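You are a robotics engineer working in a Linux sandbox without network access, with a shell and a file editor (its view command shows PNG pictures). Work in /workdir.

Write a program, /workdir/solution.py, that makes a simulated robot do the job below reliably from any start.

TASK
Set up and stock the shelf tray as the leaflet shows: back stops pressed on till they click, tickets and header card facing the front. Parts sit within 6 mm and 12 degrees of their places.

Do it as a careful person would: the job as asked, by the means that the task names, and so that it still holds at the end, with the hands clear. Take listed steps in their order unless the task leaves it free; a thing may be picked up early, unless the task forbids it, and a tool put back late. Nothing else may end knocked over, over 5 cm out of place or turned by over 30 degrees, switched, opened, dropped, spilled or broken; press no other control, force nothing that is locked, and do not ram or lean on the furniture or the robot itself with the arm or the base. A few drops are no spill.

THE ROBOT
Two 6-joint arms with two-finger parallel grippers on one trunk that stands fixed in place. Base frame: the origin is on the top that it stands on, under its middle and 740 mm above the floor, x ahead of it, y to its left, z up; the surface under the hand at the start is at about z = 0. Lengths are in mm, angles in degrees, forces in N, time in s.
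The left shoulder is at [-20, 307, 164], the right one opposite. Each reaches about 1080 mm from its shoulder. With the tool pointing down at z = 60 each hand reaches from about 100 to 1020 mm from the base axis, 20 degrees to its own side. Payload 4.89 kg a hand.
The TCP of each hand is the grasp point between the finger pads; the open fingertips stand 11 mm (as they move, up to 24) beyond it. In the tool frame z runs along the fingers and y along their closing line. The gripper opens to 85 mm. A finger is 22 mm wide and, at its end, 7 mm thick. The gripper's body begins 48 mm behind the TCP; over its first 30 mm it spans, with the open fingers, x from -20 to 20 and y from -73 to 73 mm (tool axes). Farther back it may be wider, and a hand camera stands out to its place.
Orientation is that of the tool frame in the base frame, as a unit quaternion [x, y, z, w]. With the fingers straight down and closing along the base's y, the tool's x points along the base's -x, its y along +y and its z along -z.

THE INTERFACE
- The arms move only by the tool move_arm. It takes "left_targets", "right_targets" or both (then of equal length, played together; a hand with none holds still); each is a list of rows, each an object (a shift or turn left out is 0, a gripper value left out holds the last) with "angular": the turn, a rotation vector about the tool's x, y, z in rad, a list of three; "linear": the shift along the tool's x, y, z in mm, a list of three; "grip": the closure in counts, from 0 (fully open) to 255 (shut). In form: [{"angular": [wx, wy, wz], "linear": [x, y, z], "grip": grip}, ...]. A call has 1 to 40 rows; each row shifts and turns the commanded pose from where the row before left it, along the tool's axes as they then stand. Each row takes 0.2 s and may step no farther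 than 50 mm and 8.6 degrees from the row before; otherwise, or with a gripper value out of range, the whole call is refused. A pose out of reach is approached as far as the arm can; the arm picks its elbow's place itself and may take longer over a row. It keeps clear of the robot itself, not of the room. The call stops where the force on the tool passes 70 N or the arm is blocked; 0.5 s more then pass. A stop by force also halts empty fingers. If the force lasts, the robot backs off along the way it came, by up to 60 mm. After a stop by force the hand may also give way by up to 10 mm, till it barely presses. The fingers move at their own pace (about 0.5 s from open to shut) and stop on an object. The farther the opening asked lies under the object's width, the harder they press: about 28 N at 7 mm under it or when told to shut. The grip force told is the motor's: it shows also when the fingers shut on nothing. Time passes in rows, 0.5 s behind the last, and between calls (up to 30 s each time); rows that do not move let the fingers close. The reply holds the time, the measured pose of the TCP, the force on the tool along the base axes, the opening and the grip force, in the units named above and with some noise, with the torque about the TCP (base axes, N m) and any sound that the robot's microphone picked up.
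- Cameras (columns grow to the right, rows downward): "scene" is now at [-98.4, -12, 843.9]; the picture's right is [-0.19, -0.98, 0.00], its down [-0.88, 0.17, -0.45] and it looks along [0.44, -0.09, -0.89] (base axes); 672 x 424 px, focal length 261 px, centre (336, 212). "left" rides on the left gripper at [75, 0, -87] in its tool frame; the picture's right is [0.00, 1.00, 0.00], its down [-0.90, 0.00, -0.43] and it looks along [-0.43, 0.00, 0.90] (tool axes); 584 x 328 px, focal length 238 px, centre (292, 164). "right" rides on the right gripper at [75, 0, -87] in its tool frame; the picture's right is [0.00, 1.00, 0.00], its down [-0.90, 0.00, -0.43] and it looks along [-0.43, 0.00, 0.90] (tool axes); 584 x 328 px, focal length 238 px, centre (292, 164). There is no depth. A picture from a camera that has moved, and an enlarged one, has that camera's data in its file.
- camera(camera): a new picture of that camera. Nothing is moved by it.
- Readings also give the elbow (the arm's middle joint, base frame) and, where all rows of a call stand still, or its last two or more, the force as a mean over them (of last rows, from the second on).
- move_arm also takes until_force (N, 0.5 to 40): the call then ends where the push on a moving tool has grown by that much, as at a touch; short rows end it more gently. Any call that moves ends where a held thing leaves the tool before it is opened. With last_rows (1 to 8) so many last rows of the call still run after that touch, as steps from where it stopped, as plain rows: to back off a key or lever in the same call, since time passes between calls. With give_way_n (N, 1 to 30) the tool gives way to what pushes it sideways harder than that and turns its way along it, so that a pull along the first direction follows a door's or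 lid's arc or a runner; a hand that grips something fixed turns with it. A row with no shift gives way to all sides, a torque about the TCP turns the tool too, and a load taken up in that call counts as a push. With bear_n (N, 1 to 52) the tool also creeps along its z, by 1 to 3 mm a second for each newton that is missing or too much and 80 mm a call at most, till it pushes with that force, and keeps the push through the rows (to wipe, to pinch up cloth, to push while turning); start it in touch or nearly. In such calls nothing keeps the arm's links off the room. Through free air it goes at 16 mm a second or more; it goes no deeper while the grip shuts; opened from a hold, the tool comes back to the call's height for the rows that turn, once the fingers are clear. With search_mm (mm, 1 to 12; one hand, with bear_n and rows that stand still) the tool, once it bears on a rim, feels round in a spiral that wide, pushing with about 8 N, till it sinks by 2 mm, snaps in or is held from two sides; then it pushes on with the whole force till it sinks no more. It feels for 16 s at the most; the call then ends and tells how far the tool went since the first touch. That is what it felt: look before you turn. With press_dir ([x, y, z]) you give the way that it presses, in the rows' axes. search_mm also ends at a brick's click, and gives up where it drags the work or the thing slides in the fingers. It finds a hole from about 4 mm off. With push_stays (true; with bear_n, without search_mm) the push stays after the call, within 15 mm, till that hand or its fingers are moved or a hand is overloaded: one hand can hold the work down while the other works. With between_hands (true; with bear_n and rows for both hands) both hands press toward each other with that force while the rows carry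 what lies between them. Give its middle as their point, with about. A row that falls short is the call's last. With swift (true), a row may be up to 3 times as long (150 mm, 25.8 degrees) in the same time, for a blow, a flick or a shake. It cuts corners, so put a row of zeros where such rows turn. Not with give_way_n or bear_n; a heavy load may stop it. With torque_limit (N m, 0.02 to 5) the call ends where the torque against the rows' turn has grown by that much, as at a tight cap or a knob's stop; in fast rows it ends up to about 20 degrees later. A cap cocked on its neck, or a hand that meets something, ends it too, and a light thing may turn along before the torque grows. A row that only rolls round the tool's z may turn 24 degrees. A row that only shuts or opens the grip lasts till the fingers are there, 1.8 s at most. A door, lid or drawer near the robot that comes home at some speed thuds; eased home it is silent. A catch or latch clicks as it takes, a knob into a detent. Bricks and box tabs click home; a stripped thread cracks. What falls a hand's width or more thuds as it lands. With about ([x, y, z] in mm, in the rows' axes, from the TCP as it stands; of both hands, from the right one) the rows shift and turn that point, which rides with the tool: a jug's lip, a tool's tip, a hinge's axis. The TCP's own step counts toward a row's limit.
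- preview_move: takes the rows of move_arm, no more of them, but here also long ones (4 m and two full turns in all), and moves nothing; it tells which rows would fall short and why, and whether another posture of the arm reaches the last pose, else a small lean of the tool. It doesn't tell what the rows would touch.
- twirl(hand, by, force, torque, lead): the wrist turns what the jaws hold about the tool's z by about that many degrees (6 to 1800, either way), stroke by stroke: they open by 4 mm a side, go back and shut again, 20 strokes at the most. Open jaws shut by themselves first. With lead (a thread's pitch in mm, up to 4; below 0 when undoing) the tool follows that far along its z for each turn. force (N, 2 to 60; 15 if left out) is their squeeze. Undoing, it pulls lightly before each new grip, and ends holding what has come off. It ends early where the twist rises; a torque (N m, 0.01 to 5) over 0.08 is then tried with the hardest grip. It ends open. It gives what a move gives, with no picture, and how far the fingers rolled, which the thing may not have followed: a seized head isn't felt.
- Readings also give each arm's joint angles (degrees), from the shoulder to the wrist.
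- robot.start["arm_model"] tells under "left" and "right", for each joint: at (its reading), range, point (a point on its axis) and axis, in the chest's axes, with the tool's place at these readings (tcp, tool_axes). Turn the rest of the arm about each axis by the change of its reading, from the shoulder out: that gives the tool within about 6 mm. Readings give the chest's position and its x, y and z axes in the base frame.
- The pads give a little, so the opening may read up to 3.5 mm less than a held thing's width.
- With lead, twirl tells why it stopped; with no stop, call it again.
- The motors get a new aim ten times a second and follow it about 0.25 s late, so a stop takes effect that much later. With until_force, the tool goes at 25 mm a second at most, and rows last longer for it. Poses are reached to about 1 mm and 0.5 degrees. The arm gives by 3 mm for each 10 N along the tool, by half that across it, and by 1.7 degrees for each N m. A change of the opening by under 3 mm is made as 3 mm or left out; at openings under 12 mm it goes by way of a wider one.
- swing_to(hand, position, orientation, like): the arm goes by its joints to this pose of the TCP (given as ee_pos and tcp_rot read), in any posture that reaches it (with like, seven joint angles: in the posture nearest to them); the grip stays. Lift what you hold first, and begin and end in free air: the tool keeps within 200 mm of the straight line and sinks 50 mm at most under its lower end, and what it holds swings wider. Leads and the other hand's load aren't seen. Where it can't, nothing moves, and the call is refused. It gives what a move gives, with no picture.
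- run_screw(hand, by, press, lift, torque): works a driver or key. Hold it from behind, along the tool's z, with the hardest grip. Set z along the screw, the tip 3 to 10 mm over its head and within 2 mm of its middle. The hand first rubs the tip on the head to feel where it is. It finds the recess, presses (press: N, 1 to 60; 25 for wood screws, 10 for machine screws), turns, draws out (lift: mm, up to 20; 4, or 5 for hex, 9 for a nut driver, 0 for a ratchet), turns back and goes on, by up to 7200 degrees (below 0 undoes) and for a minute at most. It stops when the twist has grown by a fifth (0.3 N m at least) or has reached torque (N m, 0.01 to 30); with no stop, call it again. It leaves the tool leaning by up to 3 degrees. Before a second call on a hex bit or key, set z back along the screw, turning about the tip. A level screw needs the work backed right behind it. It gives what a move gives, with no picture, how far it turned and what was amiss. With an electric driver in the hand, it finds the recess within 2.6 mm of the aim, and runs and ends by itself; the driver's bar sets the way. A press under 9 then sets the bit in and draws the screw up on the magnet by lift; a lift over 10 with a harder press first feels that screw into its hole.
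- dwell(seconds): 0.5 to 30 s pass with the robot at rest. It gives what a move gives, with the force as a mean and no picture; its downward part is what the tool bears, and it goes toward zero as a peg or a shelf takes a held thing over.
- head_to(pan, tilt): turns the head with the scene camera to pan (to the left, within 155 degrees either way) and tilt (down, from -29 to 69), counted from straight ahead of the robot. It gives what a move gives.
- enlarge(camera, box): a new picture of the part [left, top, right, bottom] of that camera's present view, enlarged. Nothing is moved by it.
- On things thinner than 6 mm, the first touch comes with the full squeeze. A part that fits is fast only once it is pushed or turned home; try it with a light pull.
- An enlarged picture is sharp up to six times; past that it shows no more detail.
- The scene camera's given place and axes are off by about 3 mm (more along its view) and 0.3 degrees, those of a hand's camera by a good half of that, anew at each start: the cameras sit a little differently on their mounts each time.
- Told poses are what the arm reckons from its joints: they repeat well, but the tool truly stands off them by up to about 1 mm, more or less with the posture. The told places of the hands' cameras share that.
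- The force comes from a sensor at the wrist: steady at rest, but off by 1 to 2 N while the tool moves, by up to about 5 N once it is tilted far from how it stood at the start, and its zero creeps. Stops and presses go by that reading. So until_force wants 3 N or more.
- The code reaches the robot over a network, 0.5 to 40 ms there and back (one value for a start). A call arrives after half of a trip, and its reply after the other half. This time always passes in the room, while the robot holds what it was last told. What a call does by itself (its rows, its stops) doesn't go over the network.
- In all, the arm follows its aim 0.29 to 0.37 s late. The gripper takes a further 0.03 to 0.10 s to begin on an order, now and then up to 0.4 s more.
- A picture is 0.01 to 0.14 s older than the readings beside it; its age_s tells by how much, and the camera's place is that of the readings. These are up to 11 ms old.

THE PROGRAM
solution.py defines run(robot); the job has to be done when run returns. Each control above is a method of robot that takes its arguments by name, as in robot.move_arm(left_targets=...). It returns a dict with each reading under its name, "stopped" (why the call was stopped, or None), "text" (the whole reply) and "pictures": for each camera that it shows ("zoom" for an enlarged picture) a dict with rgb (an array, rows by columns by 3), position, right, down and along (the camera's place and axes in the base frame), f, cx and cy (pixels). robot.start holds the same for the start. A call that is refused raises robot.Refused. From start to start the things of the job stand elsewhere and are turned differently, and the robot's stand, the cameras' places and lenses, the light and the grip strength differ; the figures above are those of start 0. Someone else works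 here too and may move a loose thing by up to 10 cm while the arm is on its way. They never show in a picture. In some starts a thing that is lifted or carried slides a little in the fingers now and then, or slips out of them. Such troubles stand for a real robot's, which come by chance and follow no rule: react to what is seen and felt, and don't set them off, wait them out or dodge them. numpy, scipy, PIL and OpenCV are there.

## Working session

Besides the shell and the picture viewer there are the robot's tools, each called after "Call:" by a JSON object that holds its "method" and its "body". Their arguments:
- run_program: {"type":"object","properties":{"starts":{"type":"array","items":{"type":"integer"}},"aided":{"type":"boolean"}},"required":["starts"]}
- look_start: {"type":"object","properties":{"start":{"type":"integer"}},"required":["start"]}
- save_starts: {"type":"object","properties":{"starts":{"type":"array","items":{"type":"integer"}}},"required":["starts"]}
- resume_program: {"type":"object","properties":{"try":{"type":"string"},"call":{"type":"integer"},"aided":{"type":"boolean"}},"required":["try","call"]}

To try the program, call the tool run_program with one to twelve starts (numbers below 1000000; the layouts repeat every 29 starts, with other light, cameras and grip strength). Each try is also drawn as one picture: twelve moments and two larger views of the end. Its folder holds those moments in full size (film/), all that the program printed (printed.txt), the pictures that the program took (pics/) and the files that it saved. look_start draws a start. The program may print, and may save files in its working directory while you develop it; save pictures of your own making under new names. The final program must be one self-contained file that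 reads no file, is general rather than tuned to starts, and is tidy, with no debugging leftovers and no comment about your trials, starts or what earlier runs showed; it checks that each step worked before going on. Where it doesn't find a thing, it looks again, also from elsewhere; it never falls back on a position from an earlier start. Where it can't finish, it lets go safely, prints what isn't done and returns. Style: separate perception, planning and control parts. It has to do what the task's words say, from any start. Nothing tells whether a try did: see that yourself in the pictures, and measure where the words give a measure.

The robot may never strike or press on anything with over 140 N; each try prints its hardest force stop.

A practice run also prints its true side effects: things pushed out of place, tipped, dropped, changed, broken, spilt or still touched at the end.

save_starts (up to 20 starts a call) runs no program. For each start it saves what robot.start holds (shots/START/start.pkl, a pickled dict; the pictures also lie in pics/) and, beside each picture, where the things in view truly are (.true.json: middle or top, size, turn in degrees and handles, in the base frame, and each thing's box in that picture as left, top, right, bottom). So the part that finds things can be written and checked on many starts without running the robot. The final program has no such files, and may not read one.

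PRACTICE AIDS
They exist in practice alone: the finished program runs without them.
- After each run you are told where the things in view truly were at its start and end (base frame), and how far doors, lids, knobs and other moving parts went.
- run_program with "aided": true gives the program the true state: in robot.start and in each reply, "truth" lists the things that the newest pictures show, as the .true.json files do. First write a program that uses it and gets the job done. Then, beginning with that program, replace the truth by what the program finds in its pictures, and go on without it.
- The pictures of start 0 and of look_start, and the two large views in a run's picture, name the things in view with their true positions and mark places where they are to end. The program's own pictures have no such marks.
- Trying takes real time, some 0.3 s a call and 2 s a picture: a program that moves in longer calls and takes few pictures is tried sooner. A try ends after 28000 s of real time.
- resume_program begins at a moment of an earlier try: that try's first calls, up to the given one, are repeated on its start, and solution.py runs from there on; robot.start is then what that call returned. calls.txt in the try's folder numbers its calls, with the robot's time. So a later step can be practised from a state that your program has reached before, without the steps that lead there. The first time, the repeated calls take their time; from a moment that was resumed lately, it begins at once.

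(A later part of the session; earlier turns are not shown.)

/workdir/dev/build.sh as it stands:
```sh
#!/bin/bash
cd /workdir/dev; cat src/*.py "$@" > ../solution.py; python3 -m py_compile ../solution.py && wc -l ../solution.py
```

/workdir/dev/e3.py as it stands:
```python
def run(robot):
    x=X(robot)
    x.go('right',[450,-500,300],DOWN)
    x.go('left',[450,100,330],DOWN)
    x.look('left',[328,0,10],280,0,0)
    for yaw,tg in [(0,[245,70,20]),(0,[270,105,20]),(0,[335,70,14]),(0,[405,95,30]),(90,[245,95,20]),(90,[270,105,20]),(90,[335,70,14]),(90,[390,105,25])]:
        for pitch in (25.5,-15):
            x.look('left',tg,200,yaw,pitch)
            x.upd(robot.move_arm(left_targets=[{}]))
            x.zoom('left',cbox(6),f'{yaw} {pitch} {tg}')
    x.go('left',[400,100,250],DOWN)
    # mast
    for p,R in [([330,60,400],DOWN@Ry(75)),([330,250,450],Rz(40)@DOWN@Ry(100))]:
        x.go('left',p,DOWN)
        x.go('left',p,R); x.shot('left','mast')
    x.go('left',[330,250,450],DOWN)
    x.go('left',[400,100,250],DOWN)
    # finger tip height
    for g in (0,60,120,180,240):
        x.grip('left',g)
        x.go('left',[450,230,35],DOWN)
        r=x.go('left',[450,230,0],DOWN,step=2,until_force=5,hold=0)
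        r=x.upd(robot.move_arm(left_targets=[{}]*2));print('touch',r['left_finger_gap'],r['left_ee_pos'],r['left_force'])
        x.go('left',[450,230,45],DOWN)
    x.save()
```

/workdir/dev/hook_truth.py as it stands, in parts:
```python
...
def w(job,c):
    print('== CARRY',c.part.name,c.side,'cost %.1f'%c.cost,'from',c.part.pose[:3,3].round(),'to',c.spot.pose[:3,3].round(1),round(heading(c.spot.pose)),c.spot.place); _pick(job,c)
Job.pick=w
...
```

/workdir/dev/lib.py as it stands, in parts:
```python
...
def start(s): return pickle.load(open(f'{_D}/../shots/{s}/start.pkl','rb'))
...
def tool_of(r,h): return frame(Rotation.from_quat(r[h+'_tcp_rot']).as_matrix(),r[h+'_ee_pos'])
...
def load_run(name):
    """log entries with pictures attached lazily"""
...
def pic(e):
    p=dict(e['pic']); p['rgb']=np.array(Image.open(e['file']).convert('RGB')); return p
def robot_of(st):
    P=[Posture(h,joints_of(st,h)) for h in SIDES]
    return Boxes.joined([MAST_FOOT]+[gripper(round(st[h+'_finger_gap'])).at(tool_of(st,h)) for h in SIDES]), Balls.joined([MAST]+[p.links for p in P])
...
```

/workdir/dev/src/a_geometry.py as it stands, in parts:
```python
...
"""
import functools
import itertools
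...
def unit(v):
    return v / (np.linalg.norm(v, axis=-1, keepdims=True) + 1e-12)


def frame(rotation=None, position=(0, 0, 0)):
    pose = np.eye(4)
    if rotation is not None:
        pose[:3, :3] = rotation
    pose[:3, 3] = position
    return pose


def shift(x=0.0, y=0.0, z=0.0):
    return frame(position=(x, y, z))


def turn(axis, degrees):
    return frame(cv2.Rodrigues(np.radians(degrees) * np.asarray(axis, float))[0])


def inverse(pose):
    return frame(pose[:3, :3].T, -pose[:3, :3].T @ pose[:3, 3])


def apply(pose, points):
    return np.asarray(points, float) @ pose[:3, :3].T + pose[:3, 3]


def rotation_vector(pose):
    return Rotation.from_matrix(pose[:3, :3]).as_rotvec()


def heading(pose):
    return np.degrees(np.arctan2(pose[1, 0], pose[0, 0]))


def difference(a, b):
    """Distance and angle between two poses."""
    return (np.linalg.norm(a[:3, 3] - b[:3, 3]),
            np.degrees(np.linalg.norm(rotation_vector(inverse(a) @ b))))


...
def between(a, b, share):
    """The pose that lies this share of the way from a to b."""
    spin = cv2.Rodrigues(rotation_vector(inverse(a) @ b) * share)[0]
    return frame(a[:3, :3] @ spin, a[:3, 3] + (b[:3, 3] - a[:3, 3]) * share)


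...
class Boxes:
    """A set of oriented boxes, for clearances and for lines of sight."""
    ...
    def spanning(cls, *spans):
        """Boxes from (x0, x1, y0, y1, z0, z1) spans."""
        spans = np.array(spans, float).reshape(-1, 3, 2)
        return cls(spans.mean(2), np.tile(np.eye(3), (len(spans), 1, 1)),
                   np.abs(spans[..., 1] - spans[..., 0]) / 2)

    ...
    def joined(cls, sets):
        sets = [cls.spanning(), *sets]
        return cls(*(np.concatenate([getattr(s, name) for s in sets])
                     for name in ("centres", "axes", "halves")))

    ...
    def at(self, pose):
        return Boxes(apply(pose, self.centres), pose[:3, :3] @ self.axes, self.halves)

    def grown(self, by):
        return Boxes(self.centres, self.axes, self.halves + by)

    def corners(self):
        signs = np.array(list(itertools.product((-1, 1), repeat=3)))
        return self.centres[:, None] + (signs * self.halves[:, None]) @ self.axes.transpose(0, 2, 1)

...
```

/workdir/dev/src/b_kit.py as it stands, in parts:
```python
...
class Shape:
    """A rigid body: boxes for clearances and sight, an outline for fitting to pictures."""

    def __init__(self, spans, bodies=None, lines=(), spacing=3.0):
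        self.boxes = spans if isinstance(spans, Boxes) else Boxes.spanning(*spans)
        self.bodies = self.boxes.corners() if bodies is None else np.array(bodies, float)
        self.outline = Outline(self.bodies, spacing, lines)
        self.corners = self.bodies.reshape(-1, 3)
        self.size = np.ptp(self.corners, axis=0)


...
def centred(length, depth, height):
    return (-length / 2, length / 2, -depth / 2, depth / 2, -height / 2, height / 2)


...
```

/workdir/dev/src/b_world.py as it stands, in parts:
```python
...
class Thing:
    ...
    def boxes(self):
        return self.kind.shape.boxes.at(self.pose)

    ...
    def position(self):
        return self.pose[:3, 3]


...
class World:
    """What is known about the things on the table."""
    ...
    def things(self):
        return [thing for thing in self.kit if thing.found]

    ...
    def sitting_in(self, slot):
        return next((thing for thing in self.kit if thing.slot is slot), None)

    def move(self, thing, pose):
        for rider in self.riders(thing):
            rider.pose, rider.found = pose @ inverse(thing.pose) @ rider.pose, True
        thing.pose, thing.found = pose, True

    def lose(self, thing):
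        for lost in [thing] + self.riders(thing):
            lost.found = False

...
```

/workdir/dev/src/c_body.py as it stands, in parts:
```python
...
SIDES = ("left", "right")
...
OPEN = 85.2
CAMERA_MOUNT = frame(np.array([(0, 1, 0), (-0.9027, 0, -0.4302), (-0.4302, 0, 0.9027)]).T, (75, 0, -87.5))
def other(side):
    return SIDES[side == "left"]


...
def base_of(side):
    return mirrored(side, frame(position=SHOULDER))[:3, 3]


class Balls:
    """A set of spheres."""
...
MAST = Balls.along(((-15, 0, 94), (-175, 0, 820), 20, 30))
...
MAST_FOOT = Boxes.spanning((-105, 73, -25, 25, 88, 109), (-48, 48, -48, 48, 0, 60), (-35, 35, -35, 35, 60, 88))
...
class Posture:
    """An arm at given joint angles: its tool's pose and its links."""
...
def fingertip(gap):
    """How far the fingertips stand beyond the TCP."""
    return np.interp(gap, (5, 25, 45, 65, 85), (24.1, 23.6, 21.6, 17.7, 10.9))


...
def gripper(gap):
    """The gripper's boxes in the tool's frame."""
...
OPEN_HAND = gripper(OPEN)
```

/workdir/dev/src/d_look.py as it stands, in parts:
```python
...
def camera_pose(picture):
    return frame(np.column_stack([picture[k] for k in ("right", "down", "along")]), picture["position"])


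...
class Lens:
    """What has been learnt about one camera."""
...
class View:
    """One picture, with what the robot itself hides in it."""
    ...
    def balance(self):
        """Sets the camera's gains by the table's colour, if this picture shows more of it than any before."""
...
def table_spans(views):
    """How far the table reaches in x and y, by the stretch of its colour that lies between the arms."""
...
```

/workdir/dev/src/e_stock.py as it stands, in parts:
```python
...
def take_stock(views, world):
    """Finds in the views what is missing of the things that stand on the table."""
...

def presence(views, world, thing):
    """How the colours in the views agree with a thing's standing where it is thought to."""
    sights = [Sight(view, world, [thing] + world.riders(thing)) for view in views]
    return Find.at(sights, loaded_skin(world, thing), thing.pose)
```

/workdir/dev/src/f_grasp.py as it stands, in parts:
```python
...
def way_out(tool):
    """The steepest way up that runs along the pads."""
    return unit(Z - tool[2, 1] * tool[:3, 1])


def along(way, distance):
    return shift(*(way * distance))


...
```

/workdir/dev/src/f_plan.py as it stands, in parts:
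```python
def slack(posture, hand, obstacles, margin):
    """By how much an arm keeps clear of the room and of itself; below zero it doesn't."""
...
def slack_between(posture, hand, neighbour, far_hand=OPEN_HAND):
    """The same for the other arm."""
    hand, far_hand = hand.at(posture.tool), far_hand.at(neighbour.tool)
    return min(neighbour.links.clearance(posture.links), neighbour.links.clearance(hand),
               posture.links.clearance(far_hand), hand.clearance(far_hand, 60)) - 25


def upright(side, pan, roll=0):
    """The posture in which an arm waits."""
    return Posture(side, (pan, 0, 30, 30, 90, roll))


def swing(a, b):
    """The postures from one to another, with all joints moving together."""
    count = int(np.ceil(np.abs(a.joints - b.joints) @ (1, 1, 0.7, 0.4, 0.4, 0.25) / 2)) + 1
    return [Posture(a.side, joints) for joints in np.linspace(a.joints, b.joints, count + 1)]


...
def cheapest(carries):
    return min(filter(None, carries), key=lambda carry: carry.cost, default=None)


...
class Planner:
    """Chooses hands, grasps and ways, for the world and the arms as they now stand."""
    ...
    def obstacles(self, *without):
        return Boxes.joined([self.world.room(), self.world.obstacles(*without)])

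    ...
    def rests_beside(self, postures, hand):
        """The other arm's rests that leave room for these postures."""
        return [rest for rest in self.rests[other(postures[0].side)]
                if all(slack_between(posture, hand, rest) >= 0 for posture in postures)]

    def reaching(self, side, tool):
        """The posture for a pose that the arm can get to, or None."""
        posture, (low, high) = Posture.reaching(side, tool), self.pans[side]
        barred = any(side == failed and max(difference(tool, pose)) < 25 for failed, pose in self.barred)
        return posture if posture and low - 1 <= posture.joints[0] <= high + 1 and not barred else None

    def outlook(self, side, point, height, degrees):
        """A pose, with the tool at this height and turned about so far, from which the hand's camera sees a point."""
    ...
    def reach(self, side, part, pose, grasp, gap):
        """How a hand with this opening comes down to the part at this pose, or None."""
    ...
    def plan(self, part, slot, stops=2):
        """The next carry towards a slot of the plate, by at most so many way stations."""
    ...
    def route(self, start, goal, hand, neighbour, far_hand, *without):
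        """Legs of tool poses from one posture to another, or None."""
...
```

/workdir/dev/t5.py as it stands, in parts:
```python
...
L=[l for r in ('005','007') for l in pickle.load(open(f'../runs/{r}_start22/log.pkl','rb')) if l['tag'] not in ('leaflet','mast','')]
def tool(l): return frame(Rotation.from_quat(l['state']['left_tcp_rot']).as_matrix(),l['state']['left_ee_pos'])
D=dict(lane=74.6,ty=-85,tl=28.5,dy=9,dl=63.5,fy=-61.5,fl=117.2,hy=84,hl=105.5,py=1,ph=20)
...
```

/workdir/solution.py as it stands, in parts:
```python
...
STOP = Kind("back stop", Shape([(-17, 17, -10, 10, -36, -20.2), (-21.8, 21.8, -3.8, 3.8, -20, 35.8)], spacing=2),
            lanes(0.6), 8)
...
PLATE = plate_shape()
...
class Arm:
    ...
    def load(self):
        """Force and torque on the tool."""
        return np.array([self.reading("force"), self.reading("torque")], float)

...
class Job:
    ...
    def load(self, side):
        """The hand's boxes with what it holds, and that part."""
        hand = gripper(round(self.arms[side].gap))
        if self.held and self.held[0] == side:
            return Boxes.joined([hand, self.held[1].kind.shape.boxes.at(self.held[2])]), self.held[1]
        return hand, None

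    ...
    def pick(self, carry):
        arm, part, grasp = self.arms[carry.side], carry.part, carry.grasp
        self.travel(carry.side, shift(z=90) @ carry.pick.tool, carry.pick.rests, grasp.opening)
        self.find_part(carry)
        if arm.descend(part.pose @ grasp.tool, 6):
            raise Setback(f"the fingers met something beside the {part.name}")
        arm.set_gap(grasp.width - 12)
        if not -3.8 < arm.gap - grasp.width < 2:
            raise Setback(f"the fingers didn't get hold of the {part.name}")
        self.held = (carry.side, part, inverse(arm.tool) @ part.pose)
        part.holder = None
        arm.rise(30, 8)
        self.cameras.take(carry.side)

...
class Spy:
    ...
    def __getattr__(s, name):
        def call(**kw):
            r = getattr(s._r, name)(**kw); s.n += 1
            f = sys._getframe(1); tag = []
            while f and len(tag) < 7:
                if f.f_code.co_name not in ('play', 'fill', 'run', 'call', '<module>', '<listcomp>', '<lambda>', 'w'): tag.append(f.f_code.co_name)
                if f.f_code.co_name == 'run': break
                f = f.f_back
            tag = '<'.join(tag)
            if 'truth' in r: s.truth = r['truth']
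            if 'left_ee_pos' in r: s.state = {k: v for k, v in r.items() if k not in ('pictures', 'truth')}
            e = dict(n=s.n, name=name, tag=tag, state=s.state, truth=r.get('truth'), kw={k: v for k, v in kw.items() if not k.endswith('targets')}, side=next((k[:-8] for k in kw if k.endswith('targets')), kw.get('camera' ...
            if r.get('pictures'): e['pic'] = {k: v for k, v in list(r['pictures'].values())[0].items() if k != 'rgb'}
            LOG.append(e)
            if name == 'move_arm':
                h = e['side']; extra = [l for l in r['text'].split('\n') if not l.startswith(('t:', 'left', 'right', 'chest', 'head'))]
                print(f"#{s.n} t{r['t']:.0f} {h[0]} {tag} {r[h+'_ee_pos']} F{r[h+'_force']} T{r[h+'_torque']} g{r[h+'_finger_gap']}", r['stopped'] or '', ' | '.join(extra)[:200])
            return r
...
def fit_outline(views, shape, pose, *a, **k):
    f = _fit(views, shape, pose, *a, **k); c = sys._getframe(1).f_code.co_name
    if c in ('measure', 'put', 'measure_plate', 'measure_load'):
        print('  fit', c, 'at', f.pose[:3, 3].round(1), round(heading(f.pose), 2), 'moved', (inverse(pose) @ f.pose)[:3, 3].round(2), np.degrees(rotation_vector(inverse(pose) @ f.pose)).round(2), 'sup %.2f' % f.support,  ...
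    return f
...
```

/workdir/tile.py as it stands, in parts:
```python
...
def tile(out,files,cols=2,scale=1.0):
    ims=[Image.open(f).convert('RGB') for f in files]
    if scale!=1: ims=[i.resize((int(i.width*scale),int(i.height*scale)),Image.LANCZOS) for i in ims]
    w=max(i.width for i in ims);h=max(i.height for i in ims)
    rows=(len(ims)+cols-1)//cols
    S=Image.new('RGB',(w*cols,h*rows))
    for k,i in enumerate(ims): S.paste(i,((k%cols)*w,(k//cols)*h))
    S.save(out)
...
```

View /tmp/s.png

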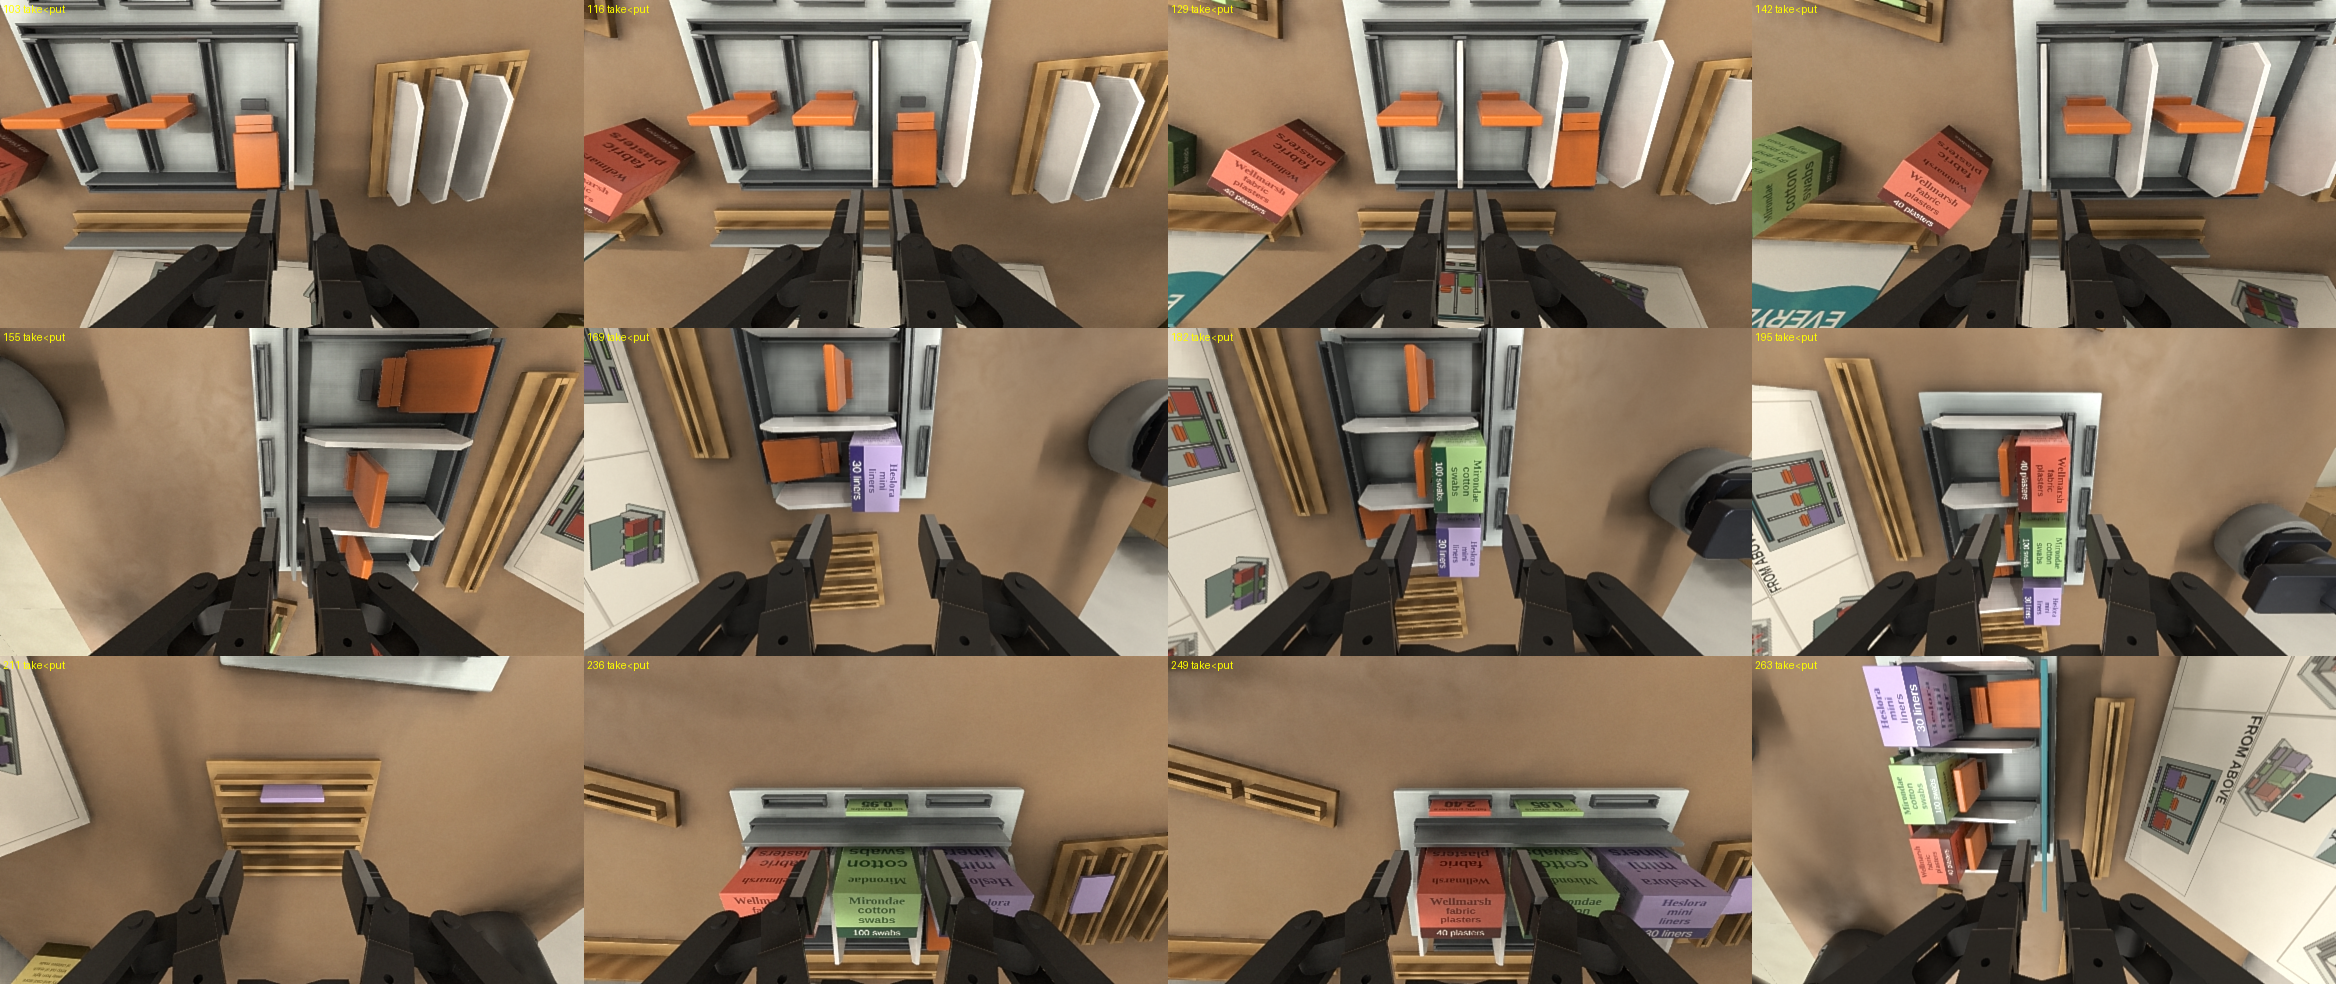

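```bash
cd /workdir/dev; cat > src/g_control.py <<'EOF'


# =====================================================================================
# CONTROL
# =====================================================================================

class Setback(Exception):
    """A step didn't work; the job looks again and goes on from what it finds."""


def paced(poses, step, angle=7.0):
    """Row by row along a way, starting and ending softly."""
    lengths = [max(d / step, a / angle, 1e-6) for d, a in map(difference, poses, poses[1:])]
    marks = np.concatenate([[0], np.cumsum(lengths)])
    for count in itertools.count(1):
        speeds = np.minimum(1, np.minimum(np.arange(count) + 1, count - np.arange(count)) / 3)
        if speeds.sum() >= marks[-1]:
            break
    spots = np.interp(np.cumsum(speeds) / speeds.sum() * marks[-1], marks, np.arange(len(poses)))
    starts = np.minimum(spots.astype(int), len(poses) - 2)
    return [between(poses[i], poses[i + 1], spot - i) for i, spot in zip(starts, spots)]


@dataclass
class Hold:
    part: Thing
    grasp: Grasp
    pose: np.ndarray        # of the part, in the tool's frame


class Arm:
    """One arm and its gripper. Rows are steps from the commanded pose, so that is kept track of."""

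    def __init__(self, robot, side, readings):
        self.robot, self.side, self.readings = robot, side, readings
        self.aim, self.hold, self.clicked = self.tool, None, False

    def reading(self, name):
        return self.readings[f"{self.side}_{name}"]

    @property
    def tool(self):
        return frame(Rotation.from_quat(self.reading("tcp_rot")).as_matrix(), self.reading("ee_pos"))

    @property
    def posture(self):
        return Posture(self.side, np.delete(self.reading("joint angles"), 2))

    @property
    def gap(self):
        return self.reading("finger_gap")

    @property
    def hand(self):
        """The gripper's boxes with what it holds, in the tool's frame."""
        held = [self.hold.part.kind.shape.boxes.at(self.hold.pose)] if self.hold else []
        return Boxes.joined([gripper(round(self.gap))] + held)

    def grips(self, width):
        return max(width - 4, 2) < self.gap < width + 2.5 and self.reading("grasp_force") > 4

    def play(self, poses, gap=None, **options):
        """One row for each pose, with the fingers set in the last ones; tells why it was stopped."""
        steps = [inverse(a) @ b for a, b in zip([self.aim] + poses, poses)]
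        rows = [{"linear": step[:3, 3].tolist(), "angular": rotation_vector(step).tolist()} for step in steps]
        if gap is not None:
            rows[-3:][0]["grip"] = int(np.clip(round(3 * (OPEN - gap)), 0, 255))
        for first in range(0, len(rows), 40):
            self.readings.update(self.robot.move_arm(**{f"{self.side}_targets": rows[first:first + 40]}, **options))
            self.clicked |= any(sound in self.readings["text"] for sound in ("snap", "click"))
            if self.readings["stopped"]:
                break
        self.aim = self.tool if self.readings["stopped"] else poses[-1]
        if self.hold and not self.grips(self.hold.grasp.width):
            part, part.pose, self.hold = self.hold.part, self.tool @ self.hold.pose, None
            raise Setback(f"the {part.name} slipped out of the fingers")
        return self.readings["stopped"]

    def settle(self):
        """In free air the tool stands on its aim, so what lies between them is partly a wrong belief."""
        distance, degrees = difference(self.aim, self.tool)
        aim = between(self.aim, self.tool, 0.15 if degrees < 1.2 else 1.0)
        aim[:3, 3] = between(self.aim, self.tool, 1 - 0.5 / max(distance, 1.0))[:3, 3]
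        self.aim = aim

    def follow(self, legs, gap=None, step=40.0):
        """Goes along the legs of a route, through free air."""
        poses = [self.aim]
        for leg in legs:
            poses += paced([poses[-1]] + leg[1:], step)
        if not legs and gap is None:
            return
        stopped = self.play(poses[1:] or poses, gap)
        missed = difference(self.tool, poses[-1])[0] > 15
        self.settle()
        if stopped or missed:
            raise Setback(f"the {self.side} arm didn't get through: {stopped or 'it fell short'}")

    def go(self, tool, step=25.0):
        self.follow([[self.aim, tool]], step=step)

    def move_by(self, offset, step=20.0):
        self.go(shift(*offset) @ self.aim, step)

    def feel(self, tool, way, force, step=5.0):
        """Goes to the line that leads out from a pose, then along it to the pose; tells whether it met something."""
        out = (self.aim - tool)[:3, 3] @ way
        poses = paced([self.aim, along(way, out) @ tool], 10.0, 4.0)
        poses += [along(way, rest) @ tool for rest in np.linspace(out, 0, int(np.ceil(abs(out) / step)) + 1)[1:]]
        met = self.play(poses, until_force=force) is not None
        on_line = along(way, (self.tool - tool)[:3, 3] @ way) @ tool
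        if met and max(difference(on_line, self.tool)) < 2.5:
            self.aim = on_line
        return met

    def set_gap(self, gap):
        self.play([self.aim], gap)

    def take_hold(self, part, grasp):
        """Shuts the fingers, which centres and squares the part between them."""
        off = inverse(part.pose @ grasp.tool) @ self.tool
        self.set_gap(grasp.squeeze)
        if not self.grips(grasp.width):
            raise Setback(f"the fingers didn't get hold of the {part.name}")
        off = shift(off[0, 3], 0, off[2, 3]) @ turn(Y, np.degrees(rotation_vector(off)[1]))
        self.hold = Hold(part, grasp, inverse(grasp.tool @ off))

    def let_go(self):
        hold, self.hold = self.hold, None
        self.set_gap(hold.grasp.release)


class Cameras:
    """Takes pictures, and knows for each what the robot itself hides."""

    def __init__(self, robot, arms):
        self.robot, self.arms = robot, arms
        self.whole = dict(robot.start["pictures"])
        self.lenses = {"scene": Lens(0.25), "left": Lens(), "right": Lens()}

    def view_of(self, name, picture):
        arms = self.arms.values()
        return View(picture, self.lenses[name], Boxes.joined([MAST_FOOT] + [arm.hand.at(arm.tool) for arm in arms]),
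                    Balls.joined([MAST] + [arm.posture.links for arm in arms]))

    def take(self, name, around=None):
        """A picture, enlarged round the given points if these lie close together."""
        whole = self.whole[name]
        size = np.array(whole["rgb"].shape[1::-1])
        if around is not None:
            pose = self.arms[name].tool @ CAMERA_MOUNT if name in SIDES else camera_pose(whole)
            local = apply(inverse(pose), np.reshape(around, (-1, 3)))
            pixels = np.clip(local[:, :2] / np.maximum(local[:, 2:], 1) * whole["f"] + size / 2, 0, size)
            span = size * np.clip((np.ptp(pixels, axis=0) / size).max(), 0.2, 1)
            if span[0] < 0.85 * size[0]:
                corner = np.clip((pixels.min(0) + pixels.max(0) - span) / 2, 0, size - span)
                box = [int(value) for value in (*corner, *(corner + span))]
                return self.view_of(name, self.robot.enlarge(camera=name, box=box)["pictures"]["zoom"])
        self.whole[name] = self.robot.camera(camera=name)["pictures"][name]
        view = self.view_of(name, self.whole[name])
        view.balance()
        return view
EOF
cat > src/h_job.py <<'EOF'


# =====================================================================================
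# THE JOB
# =====================================================================================

class Rig:
    """The arms and cameras in the room: gets about and keeps the world up to date."""

    def __init__(self, robot):
        readings = dict(robot.start)
        self.arms = {side: Arm(robot, side, readings) for side in SIDES}
        self.cameras = Cameras(robot, self.arms)
        self.world, self.barred = None, []

    def planner(self):
        return Planner(self.world, {side: arm.posture for side, arm in self.arms.items()}, self.barred)

    def follow(self, arm, legs, gap=None):
        """Goes along a route; an end that the arm doesn't get to is not tried again."""
        try:
            arm.follow(legs, gap)
        except Setback:
            if legs and "left the tool" not in arm.readings["text"]:
                self.barred.append((arm.side, legs[-1][-1]))
            raise

    def travel(self, side, tool, rests=None, gap=None):
        """Brings a hand to a pose, and first the other arm to a rest; with no rests, that arm stays."""
        arm, idle, planner = self.arms[side], self.arms[other(side)], self.planner()
        goal = Posture.reaching(side, tool)
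        if rests is None:
            rests = planner.rests_beside([goal], arm.hand)
        for rest in sorted(rests, key=lambda rest: abs(rest.joints[0] - idle.posture.joints[0])) or [idle.posture]:
            there = np.abs(rest.joints - idle.posture.joints).max() < 3
            aside = [] if there else planner.route(idle.posture, rest, idle.hand, arm.posture, arm.hand)
            legs = None if aside is None else planner.route(arm.posture, goal, arm.hand, rest, idle.hand)
            if legs is not None:
                self.follow(idle, aside)
                self.follow(arm, legs, gap)
                return
        self.barred.append((side, tool))
        raise Setback(f"there is no way for the {side} arm")

    def look_from(self, side, point, height, turns, around=None):
        """Pictures of a point by a hand's camera, with the hand turned in these ways as far as it can be."""
        planner, views = self.planner(), []
        postures = filter(None, (planner.outlook(side, point, height, degrees) for degrees in turns))
        now = self.arms[side].posture.joints[5]
        for posture in sorted(postures, key=lambda posture: -posture.joints[5] * now):
            with contextlib.suppress(Setback):
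                self.travel(side, posture.tool, gap=OPEN)
                views.append(self.cameras.take(side, around))
        return views

    def scene_views(self):
        tiles = [Boxes.spanning((x - 220, x + 220, y - 250, y + 250, 0, 0)) for x in (150, 550) for y in (-450, 0, 450)]
        return [self.cameras.take("scene")] + [self.cameras.take("scene", tile.corners()) for tile in tiles]

    def survey(self):
        """Looks from on high without panning a shoulder, then from nearer by, and finds all things."""
        views = []
        for side, arm in self.arms.items():
            arm.move_by(80 * Z)
            for roll in sorted((-120, 0, 120), key=lambda roll: -roll * arm.posture.joints[5]):
                arm.follow([[p.tool for p in swing(arm.posture, upright(side, arm.posture.joints[0], roll))]])
                views.append(self.cameras.take(side))
        views = self.scene_views() + views
        self.world = World(table_spans(views))
        take_stock(views, self.world)
        for side in SIDES:
            outward = 1 if side == "left" else -1
            middle = self.world.table[1].mean()
            for x, y, turns in ((430, 120, (0,)), (400, 400, (0,)), (180, 300, (180,))):
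                views += self.look_from(side, (x, middle + outward * y), 400, turns)
        self.world = World(table_spans(views))
        take_stock(views, self.world)
        self.hunt(views)

    def hunt(self, views):
        """Looks from ever new places for what is missing on the table."""
        (near, _), (right, left) = self.world.table
        places = [(x, y) for y in np.linspace(right + 250, left - 250, 4) for x in (near + 180, 500)]
        for (x, y), degrees in zip(places + places, itertools.cycle((90, 270, 180))):
            if all(thing.kind is STOCK_BOX for thing in self.world.missing):
                return
            side = "left" if y > 0 else "right"
            views += self.look_from(side, (x, y), 300, [degrees]) or self.look_from(other(side), (x, y), 300, [degrees])
            take_stock(views, self.world)

    def calibrate(self, side):
        """Learns how a hand's camera sits, from pictures of the plate with the hand turned."""
        plate = self.world.plate
        views = (self.look_from(side, plate.position, 230, (0, 180)) + self.look_from(side, plate.position, 130, (90, 270)))
        result = calibrate(views, plate.pose, self.world.obstacles(plate))
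        if result:
            self.cameras.lenses[side].error, pose = result
            self.world.move(plate, pose)
        return views if result else []

    def find_again(self, thing):
        """Looks for a thing that is not where it was thought to be, first round that place."""
        world, place = self.world, thing.position
        world.lose(thing)
        views = []
        for side in sorted(SIDES, key=lambda side: np.linalg.norm(base_of(side) - place)):
            views = views or self.look_from(side, place, 260, (0, 120, 240))
        views.append(self.cameras.take("scene", Boxes.spanning(centred(500, 500, 0)).at(shift(*place)).corners()))
        take_stock(views, world)
        self.hunt(views)

    def measure(self, views, thing, reach):
        """Brings a thing's pose up to date; tells whether the views bear it out."""
        fit = refine(views, self.world, thing, reach)
        if fit.support > 0.3:
            self.world.move(thing, fit.pose)
        return fit.support > 0.3


# Where a part is tried in its slot, along and across, from where that seems to be.
TRIALS = ((1.2, 0), (-1.2, 0), (2.4, 0), (-2.4, 0), (0, 1.5), (0, -1.5), (1.2, 1.5), (-1.2, 1.5), (1.2, -1.5), (-1.2, -1.5),
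          (3.6, 0), (-3.6, 0))


class Job(Rig):
    """Carries the parts to their places, step by step."""

    def size_up(self, carry):
        """From over the part, measures it and its neighbours, and sees that the hand can still come down."""
        part, pick, world = carry.part, carry.pick, self.world
        base = part.carrier or part
        views = [self.cameras.take(pick.side)]
        for thing in world.things:
            if thing is not part and not thing.carrier and thing.kind.shape.size.max() < 400 and \
                    thing.boxes.distance(part.position[None])[0] < 110:
                self.measure(views, thing, 6)
        views = [self.cameras.take(pick.side, part.boxes.grown(18).corners())]
        if not (self.measure(views, part, 7) and presence(views, world, part).share > 0.2):
            self.find_again(base)
            raise Setback(f"the {part.name} wasn't where it had been")
        if not self.planner().reach(pick.side, part, part.pose, pick.grasp, pick.grasp.opening):
            self.barred.append((pick.side, pick.tool))
            raise Setback(f"there is no room for the fingers at the {part.name}")

    def pick(self, carry):
        arm, part, grasp = self.arms[carry.pick.side], carry.part, carry.pick.grasp
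        way = way_out(carry.pick.tool)
        self.travel(arm.side, along(way, 90) @ carry.pick.tool, carry.pick.rests, grasp.opening)
        self.size_up(carry)
        tool = part.pose @ grasp.tool
        growth = (fingertip(grasp.width) - fingertip(grasp.opening)) * -(tool[:3, 2] @ way)
        met = arm.feel(along(way, (growth + 8) if grasp.low else 0) @ tool, way, 6)
        if grasp.low and not met:
            touched = arm.feel(along(way, -growth - 3) @ tool, way, 4, 1.5)
            arm.go(along(way, growth + 0.6) @ arm.aim if touched else tool)
        if met:
            raise Setback(f"the fingers met something beside the {part.name}")
        arm.take_hold(part, grasp)
        part.carrier, part.slot, part.found = None, None, False
        arm.move_by(30 * way, 8)

    def touch(self, arm, seated, rim, offset):
        """Lowers the part from over the rim, at an offset from its slot; tells how far short of the seat it ends."""
        tool = seated @ shift(*offset) @ inverse(arm.hold.pose)
        arm.feel(shift(z=-4) @ tool, Z, 5, 1.5)
        return (arm.tool - tool)[2, 3]

    def lower(self, arm, spot):
        """Feels the part into its slot. It may have slid down in the fingers, which a touch on the rim tells."""
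        rim = spot.slot.rim if spot.slot else 0
        near = 3 if arm.hold.part.kind is STOP else 1.6

        def attempt(offset, above):
            arm.go(shift(z=above - (arm.aim - spot.pose @ inverse(arm.hold.pose))[2, 3]) @ arm.aim, 8)
            return self.touch(arm, spot.pose, rim, offset)

        arm.feel(shift(z=rim + 22) @ spot.pose @ inverse(arm.hold.pose), Z, 6)
        arm.settle()
        short = self.touch(arm, spot.pose, rim, (0, 0))
        print("   short", round(short, 1))
        if short < near or not rim:
            return short
        slid = max(attempt((0, -3.8), short + rim + 2) - rim, 0)
        print("   slid", round(slid, 1))
        for offset in ((0, 0),) * int(short - slid < near) + TRIALS:
            short = attempt(offset, slid + rim + 2.5)
            print("   short", offset, round(short, 1))
            if short - slid < near:
                return short
        raise Setback(f"the {arm.hold.part.name} didn't go into its slot")

    def put(self, carry):
        arm, part, spot, world = self.arms[carry.put.side], carry.part, carry.spot, self.world
        over = shift(z=TRAVEL_HEIGHT + 2 - arm.hand.at(carry.put.tool).corners()[..., 2].min())
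        self.travel(arm.side, over @ carry.put.tool, carry.put.rests)
        if spot.carrier:
            seat = inverse(spot.carrier.pose) @ spot.pose
            if not self.measure([self.cameras.take(arm.side)], spot.carrier, 5):
                raise Setback(f"the {spot.carrier.name} wasn't where it had been")
            spot.pose = spot.carrier.pose @ seat
        self.lower(arm, spot)
        if part.kind is STOP and spot.carrier:
            arm.clicked = False
            arm.feel(shift(z=-14) @ arm.aim, Z, 36, 1.0)
            print("   clicked", arm.clicked)
            arm.play([arm.aim])
        arm.let_go()
        vars(part).update(vars(spot), found=True)
        arm.move_by(80 * Z, 15)
        views = [self.cameras.take(arm.side)]
        refine(views, world, part, 3), presence(views, world, part)

    def next_carry(self, slots):
        """The cheapest carry towards one of these slots, by as few way stations as can be."""
        planner = self.planner()
        pairs = [(part, slot) for slot in slots for part in self.world.things
                 if part.kind is slot.kind and part.colour == slot.colour and part.carrier is not self.world.plate]
        if len(slots[0].kind.colours) == 1:
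            pairs = [pair for pair in pairs if pair[1] is slots[0]]
        return cheapest(planner.plan(*pair, 0) for pair in pairs) or next(filter(None, (planner.plan(*pair) for pair in pairs)), None)

    def do_step(self, slots):
        for _ in range(4 + 4 * len(slots)):
            empty = [slot for slot in slots if not self.world.sitting_in(slot)]
            if not empty:
                return True
            carry = self.next_carry(empty)
            if not carry:
                return False
            try:
                self.pick(carry)
                if carry.meeting is not None:
                    self.hand_over(carry)
                self.put(carry)
            except Setback as setback:
                self.recover(carry, setback)
        return False

    def recover(self, carry, setback):
        print("SETBACK", setback)
        for arm in self.arms.values():
            if arm.hold:
                raise setback
        arm = self.arms[carry.pick.side]
        arm.set_gap(carry.pick.grasp.opening)
        arm.move_by(60 * Z)
        if not carry.part.found:
            for side in SIDES:
                self.look_from(side, carry.part.position, 180, (0, 120, 240))
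            raise setback

    def run(self):
        self.survey()
        for side in SIDES:
            self.calibrate(side)
        for part in self.world.kit:
            part.doubtful = False
        for _, slots in itertools.groupby(PLATE.slots, lambda slot: slot.kind):
            if not self.do_step(list(slots)):
                break


def run(robot):
    Job(robot).run()
EOF
sed -i 's/^import functools/import contextlib\nimport functools/' src/a_geometry.py
cat > hook_log.py <<'EOF'


# ---------------------------------------------------------------- dev logging
import pickle, sys, traceback, re
LOG, EVENTS = [], []
def _tag(depth=2):
    f = sys._getframe(depth); tag = []
    while f and len(tag) < 7:
        if f.f_code.co_name not in ('play', 'do_step', 'run', 'call', '<module>', '<listcomp>', '<lambda>', 'w', '<genexpr>', 'follow', 'go'): tag.append(f.f_code.co_name)
        if f.f_code.co_name == 'run': break
        f = f.f_back
    return '<'.join(tag)
class Spy:
    def __init__(s, robot):
        s._r, s.start, s.Refused, s.n, s.truth, s.state = robot, robot.start, robot.Refused, 0, robot.start.get('truth'), dict(robot.start)
    def __getattr__(s, name):
        def call(**kw):
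            r = getattr(s._r, name)(**kw); s.n += 1; tag = _tag()
            if 'truth' in r: s.truth = r['truth']
            if 'left_ee_pos' in r: s.state = {k: v for k, v in r.items() if k not in ('pictures', 'truth')}
            e = dict(n=s.n, name=name, tag=tag, state=s.state, truth=r.get('truth'), kw={k: v for k, v in kw.items() if not k.endswith('targets')}, side=next((k[:-8] for k in kw if k.endswith('targets')), kw.get('camera')))
            if r.get('pictures'):
                e['pic'] = {k: v for k, v in list(r['pictures'].values())[0].items() if k != 'rgb'}; e['world'] = snap()
            LOG.append(e)
            if name == 'move_arm':
                h = e['side']; extra = ' '.join(l for l in r['text'].split('\n') if not l.startswith(('t:', 'left', 'right', 'chest', 'head', 'stopped')))
                st = re.sub(r'stopped in row (\d+).*changed by as much.*', r'TOUCH\1', r['stopped'] or '')
                say(f"#{s.n} t{r['t']:.0f} {h[0]} {tag} {r[h+'_ee_pos']} F{r[h+'_force']} T{r[h+'_torque']} g{r[h+'_finger_gap']}/{r[h+'_grasp_force']}", st[:110], extra[:250])
            return r
        return call
LINES = []
_print = print
def say(*a): LINES.append(' '.join(map(str, a)))
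def print(*a, **k):
    say(*a)
    if not str(a[0]).startswith('   '): _print(*a)
def snap():
    w = JOB.world if JOB else None
    if w is None: return None
    ks = w.kit
    return dict(table=w.table, kit=[(t.kind.name, t.colour, t.pose.copy(), ks.index(t.carrier) if t.carrier else None, t.carrier.kind.slots.index(t.slot) if t.carrier else None, t.found, t.doubtful) for t in ks],
                holds={h: (ks.index(a.hold.part), a.hold.pose.copy()) for h, a in JOB.arms.items() if a.hold}, lenses={k: (l.trust, l.error, l.gains, l.table_seen) for k, l in JOB.cameras.lenses.items()})
_refine, _presence, _search, _calibrate = refine, presence, search, calibrate
def refine(views, world, thing, reach):
    f = _refine(views, world, thing, reach); t = _tag()
    if 'orient' not in t: say('   fit', t, thing.name, f.pose[:3, 3].round(1), round(heading(f.pose), 2), 'moved', (inverse(thing.pose) @ f.pose)[:2, 3].round(1), round(heading(inverse(thing.pose) @ f.pose), 1), 'sup %.2f' % f.support, f.count, f.doubt.round(2))
    return f
def presence(views, world, thing):
    f = _presence(views, world, thing); say('   presence', _tag(), thing.name, '%.2f/%.2f' % (f.share, f.looks)); return f
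def search(sights, skin, kind, *a, **k):
    f = _search(sights, skin, kind, *a, **k); say('   search', kind.name, f.pose[:3, 3].round(), round(heading(f.pose)), '%.2f/%.2f' % (f.share, f.looks)); return f
def calibrate(views, *a):
    r = _calibrate(views, *a); say('   calibrated', len(views), r and (r[0].round(2), r[1][:3, 3].round(1), round(heading(r[1]), 2))); return r
_pick = Job.pick
def w(job, c):
    say('== CARRY', f'(after #{job.arms["left"].robot.n})', c.part.name, c.pick.side, c.put.side, 'cost %.1f' % c.cost, 'from', c.part.pose[:3, 3].round(), 'to', c.spot.pose[:3, 3].round(1), round(heading(c.spot.pose)), c.spot.carrier and c.spot.carrier.name, 'grasp', c.pick.grasp.tool[:3, 3].round(), c.pick.grasp.tool[:3, 2].round(2), c.pick.grasp.width)
    _pick(job, c)
Job.pick = w
JOB = None
def run(robot):
    global JOB
    JOB = Job(Spy(robot))
    try: globals().get('MAIN', Job.run)(JOB)
    except Exception: say(traceback.format_exc()); _print(traceback.format_exc()[-400:])
    finally:
        open('trace.txt', 'w').write('\n'.join(LINES) + '\n')
        pickle.dump(dict(log=LOG, end=snap(), start={k: v for k, v in robot.start.items() if k != 'pictures'}), open('log.pkl', 'wb'))
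EOF
cat > hook_x.py <<'EOF'
def MAIN(job):
    job.survey()
    P=job.planner(); print('pans',P.pans)
    for aim,pos in (((60,-420,100),(420,-200,130)),((60,-420,100),(330,-60,130))):
      for pan in (0,45):
        r=job.arms['right']
        d=unit(np.array(aim)-np.array(pos)-(0,0,120))
        for extra in (0,15,30):
            z=unit(d-Z*np.tan(np.radians(extra)));y=unit(np.cross(z,-Z));tool=frame(np.column_stack([np.cross(y,z),y,z]),np.array(pos)+(0,0,30))
            p=Posture.reaching('left',tool)
            if slack(p,OPEN_HAND,P.obstacles(),20)>0: break
        else: print('no pose');continue
        try:
            job.travel('left',tool,[upright('right',pan)]);job.cameras.take('left');job.cameras.take('left',Boxes.spanning((-100,260,-620,-220,0,260)).corners())
        except Setback as e: print(e)
EOF
./build.sh hook_log.py hook_x.py
```

```text
2011 ../solution.py
```

Call:
{"method": "run_program", "body": {"starts": [14]}}

```text
start 14: the program ran to its end; ended at 130 s after 43 calls; force stops 0; side effects: none; picture: runs/015_start14/film.png
truly, at the start (base frame, mm): shelf tray plate middle [328.0, 100.0, 18.0], turned -90.0 degrees; lane divider middle [261.0, 294.0, 36.0], turned -8.0 degrees; lane divider middle [265.0, 328.0, 36.0], turned -8.0 degrees; lane divider middle [270.0, 362.0, 36.0], turned -8.0 degrees; lane divider middle [275.0, 395.0, 36.0], turned -8.0 degrees; front fence middle [473.0, 84.0, 26.0], turned -87.0 degrees; header card middle [450.0, -217.0, 73.0], turned -90.0 degrees; mini liner carton middle [359.0, -170.0, 44.0], turned -81.0 degrees; purple price ticket middle [266.0, -247.0, 24.0], turned -93.0 degrees; cotton swab carton middle [83.0, -83.0, 44.0], turned 178.0 degrees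; green price ticket middle [274.0, -97.0, 24.0], turned -93.0 degrees; fabric plaster carton middle [631.0, -126.0, 44.0], turned -8.0 degrees; red price ticket middle [270.0, -172.0, 24.0], turned -93.0 degrees; shelf tray leaflet middle [618.0, 156.0, 133.0], turned -90.0 degrees; ticket card box middle [713.0, 700.0, 38.0], turned -97.0 degrees; fence holder middle [473.0, 84.0, 10.0], turned -87.0 degrees
truly, at the end (base frame, mm): shelf tray plate middle [328.0, 100.0, 18.0], turned -90.0 degrees; lane divider middle [261.0, 294.0, 36.0], turned -8.0 degrees; lane divider middle [265.0, 328.0, 36.0], turned -8.0 degrees; lane divider middle [270.0, 362.0, 36.0], turned -8.0 degrees; lane divider middle [275.0, 395.0, 36.0], turned -8.0 degrees; front fence middle [473.0, 84.0, 26.0], turned -87.0 degrees; header card middle [450.0, -217.0, 73.0], turned -90.0 degrees; mini liner carton middle [359.0, -170.0, 44.0], turned -81.0 degrees; purple price ticket middle [266.0, -247.0, 24.0], turned -93.0 degrees; cotton swab carton middle [83.0, -83.0, 44.0], turned 178.0 degrees; green price ticket middle [274.0, -97.0, 24.0], turned -93.0 degrees; fabric plaster carton middle [631.0, -126.0, 44.0], turned -8.0 degrees; red price ticket middle [270.0, -172.0, 24.0], turned -93.0 degrees; back stop middle [159.0, 506.0, 8.0], turned -67.0 degrees; back stop middle [265.0, 503.0, 8.0], turned 31.0 degrees; back stop middle [335.0, 492.0, 36.0], turned -87.0 degrees
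pans {'left': [np.float64(-169.0), np.float64(169.0)], 'right': [np.float64(-169.7), np.float64(169.3)]}
no pose
no pose
```

```bash
cd /workdir/dev; grep -v '^#' ../runs/015_start14/trace.txt | cut -c1-150; cat >> lib.py <<'EOF'
def world_from(sn):
    w=World(sn['table'])
    for t,(k,c,p,ci,si,f,d) in zip(w.kit,sn['kit']):
        t.colour,t.pose,t.found,t.doubtful=c,p.copy(),f,d;t.carrier=None if ci is None else w.kit[ci];t.slot=None if ci is None else t.carrier.kind.slots[si]
    return w
def view_at(e,sn=None):
    sn=sn or e['world'];B,A=robot_of(e['state']);w=world_from(sn)
    if e['world']: B=Boxes.joined([B]+[w.kit[i].kind.shape.boxes.at(tool_of(e['state'],h)@p) for h,(i,p) in e['world']['holds'].items()])
    return View(pic(e),Lens(*sn['lenses'][e['side']]),B,A)
EOF
python3 - <<'EOF'
from lib import *
R=load_run('015_start14');w=world_from(R['end']);P=Planner(w,{h:upright(h,0) for h in SIDES});rng=np.random.default_rng(1);out=[]
for i in range(20000):
    eye=np.array([rng.uniform(250,600),rng.uniform(-600,0),rng.uniform(130,220)]);d=unit(np.array([110,-300,110])-eye)
    x=unit(np.cross(d,Z));cam=frame(np.column_stack([x,np.cross(d,x),d]),eye)@turn(Z,rng.uniform(0,360))@turn(X,rng.uniform(-20,0))@turn(Y,rng.uniform(-30,30))
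    tool=cam@inverse(CAMERA_MOUNT);p=Posture.reaching('left',tool)
    if p and tool[2,2]<-.4 and slack(p,OPEN_HAND,P.obstacles(),25)>0 and all(slack_between(p,OPEN_HAND,upright('right',a))>0 for a in (0,-45,45)): out.append((eye[2],eye.round(),p.joints.round(1).tolist()))
print(len(out),sorted(out,key=lambda r:r[0])[:5])
EOF
```

```text
   search leaflet [627. 157.   0.] -92 0.99/3.72
   search stock box [716. 701.   0.] -95 0.96/1.41
   search stock box [ 726. -502.    0.] 90 0.88/1.46
   search plate [330. 101.   0.] -90 0.99/7.15
   search header card holder [ 452. -213.    0.] 90 0.78/3.32
   search carton [ 362. -167.   44.] 98 0.99/2.84
   search carton [ 87. -82.  44.] 179 0.76/2.77
   search carton [ 634. -123.   44.] -8 0.91/2.24
   search divider holder [268. 346.   0.] 173 0.87/4.05
   search fence holder [474.  88.   0.] 93 0.86/4.14
   search ticket holder [ 270. -169.    0.] -93 0.86/3.42
   search back stop [266. 502.   8.] 31 1.00/5.02
   search back stop [159. 504.   8.] -65 0.99/3.97
   search back stop [335. 492.  36.] -80 0.99/1.96
   search leaflet [627. 157.   0.] -92 0.97/5.49
   search stock box [717. 702.   0.] 86 0.95/2.21
   search stock box [ 728. -503.    0.] -87 0.88/2.19
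   search plate [330. 101.   0.] -90 0.99/15.30
   search header card holder [ 452. -214.    0.] -90 0.80/6.99
   search carton [ 361. -168.   44.] 98 0.96/5.78
   search carton [ 86. -84.  44.] -3 0.78/4.45
   search carton [ 635. -124.   44.] 172 0.93/4.25
   search divider holder [269. 345.   0.] 172 0.90/7.99
   search fence holder [474.  86.   0.] 93 0.89/9.83
   search ticket holder [ 270. -173.    0.] 88 0.86/8.13
   search back stop [266. 503.   8.] 31 1.00/9.40
   search back stop [159. 504.   8.] -66 0.99/7.80
   search back stop [335. 493.  36.] -83 0.99/4.75
pans {'left': [np.float64(-169.0), np.float64(169.0)], 'right': [np.float64(-169.7), np.float64(169.3)]}
no pose
no pose
978 [(np.float64(131.0784682771398), array([266., -81., 131.]), [44.6, 27.6, 127.2, 207.1, 45.0, -36.0]), (np.float64(132.65641128618344), array([356., -47., 133.]), [33.5, 21.9, 108.4, 109.9, 31.6, -92.9]), (np.float64(133.1468291231357), array([459., -64., 133.]), [24.1, 23.9, 115.9, 116.2, 26.9, 166.8]), (np.float64(133.95133424844596), array([295., -62., 134.]), [35.5, 13.4, 118.8, 96.2, 30.8, -163.8]), (np.float64(134.0616087499093), array([421., -31., 134.]), [28.2, 23.4, 98.8, 75.7, 47.9, -169.3])]
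```

```bash
cd /workdir/dev; cat > hook_x.py <<'EOF'
def restore(job, name):
    sn=pickle.load(open(name,'rb'))
    w=job.world=World(sn['table'])
    for t,(k,c,p,ci,si,f,d) in zip(w.kit,sn['kit']):
        t.colour,t.pose,t.found,t.doubtful=c,p.copy(),f,d;t.carrier=None if ci is None else w.kit[ci];t.slot=None if ci is None else t.carrier.kind.slots[si]
def MAIN(job):
    job.survey()
    for j in ([33.5, 21.9, 108.4, 109.9, 31.6, -92.9],):
      for pan in (0,45,-45):
        try:
            job.travel('left',Posture('left',j).tool,[upright('right',pan)]);job.cameras.take('left',Boxes.spanning((0,200,-520,-280,30,220)).corners())
        except Setback as e: print(e)
EOF
./build.sh hook_log.py hook_x.py
```

```text
2008 ../solution.py
```

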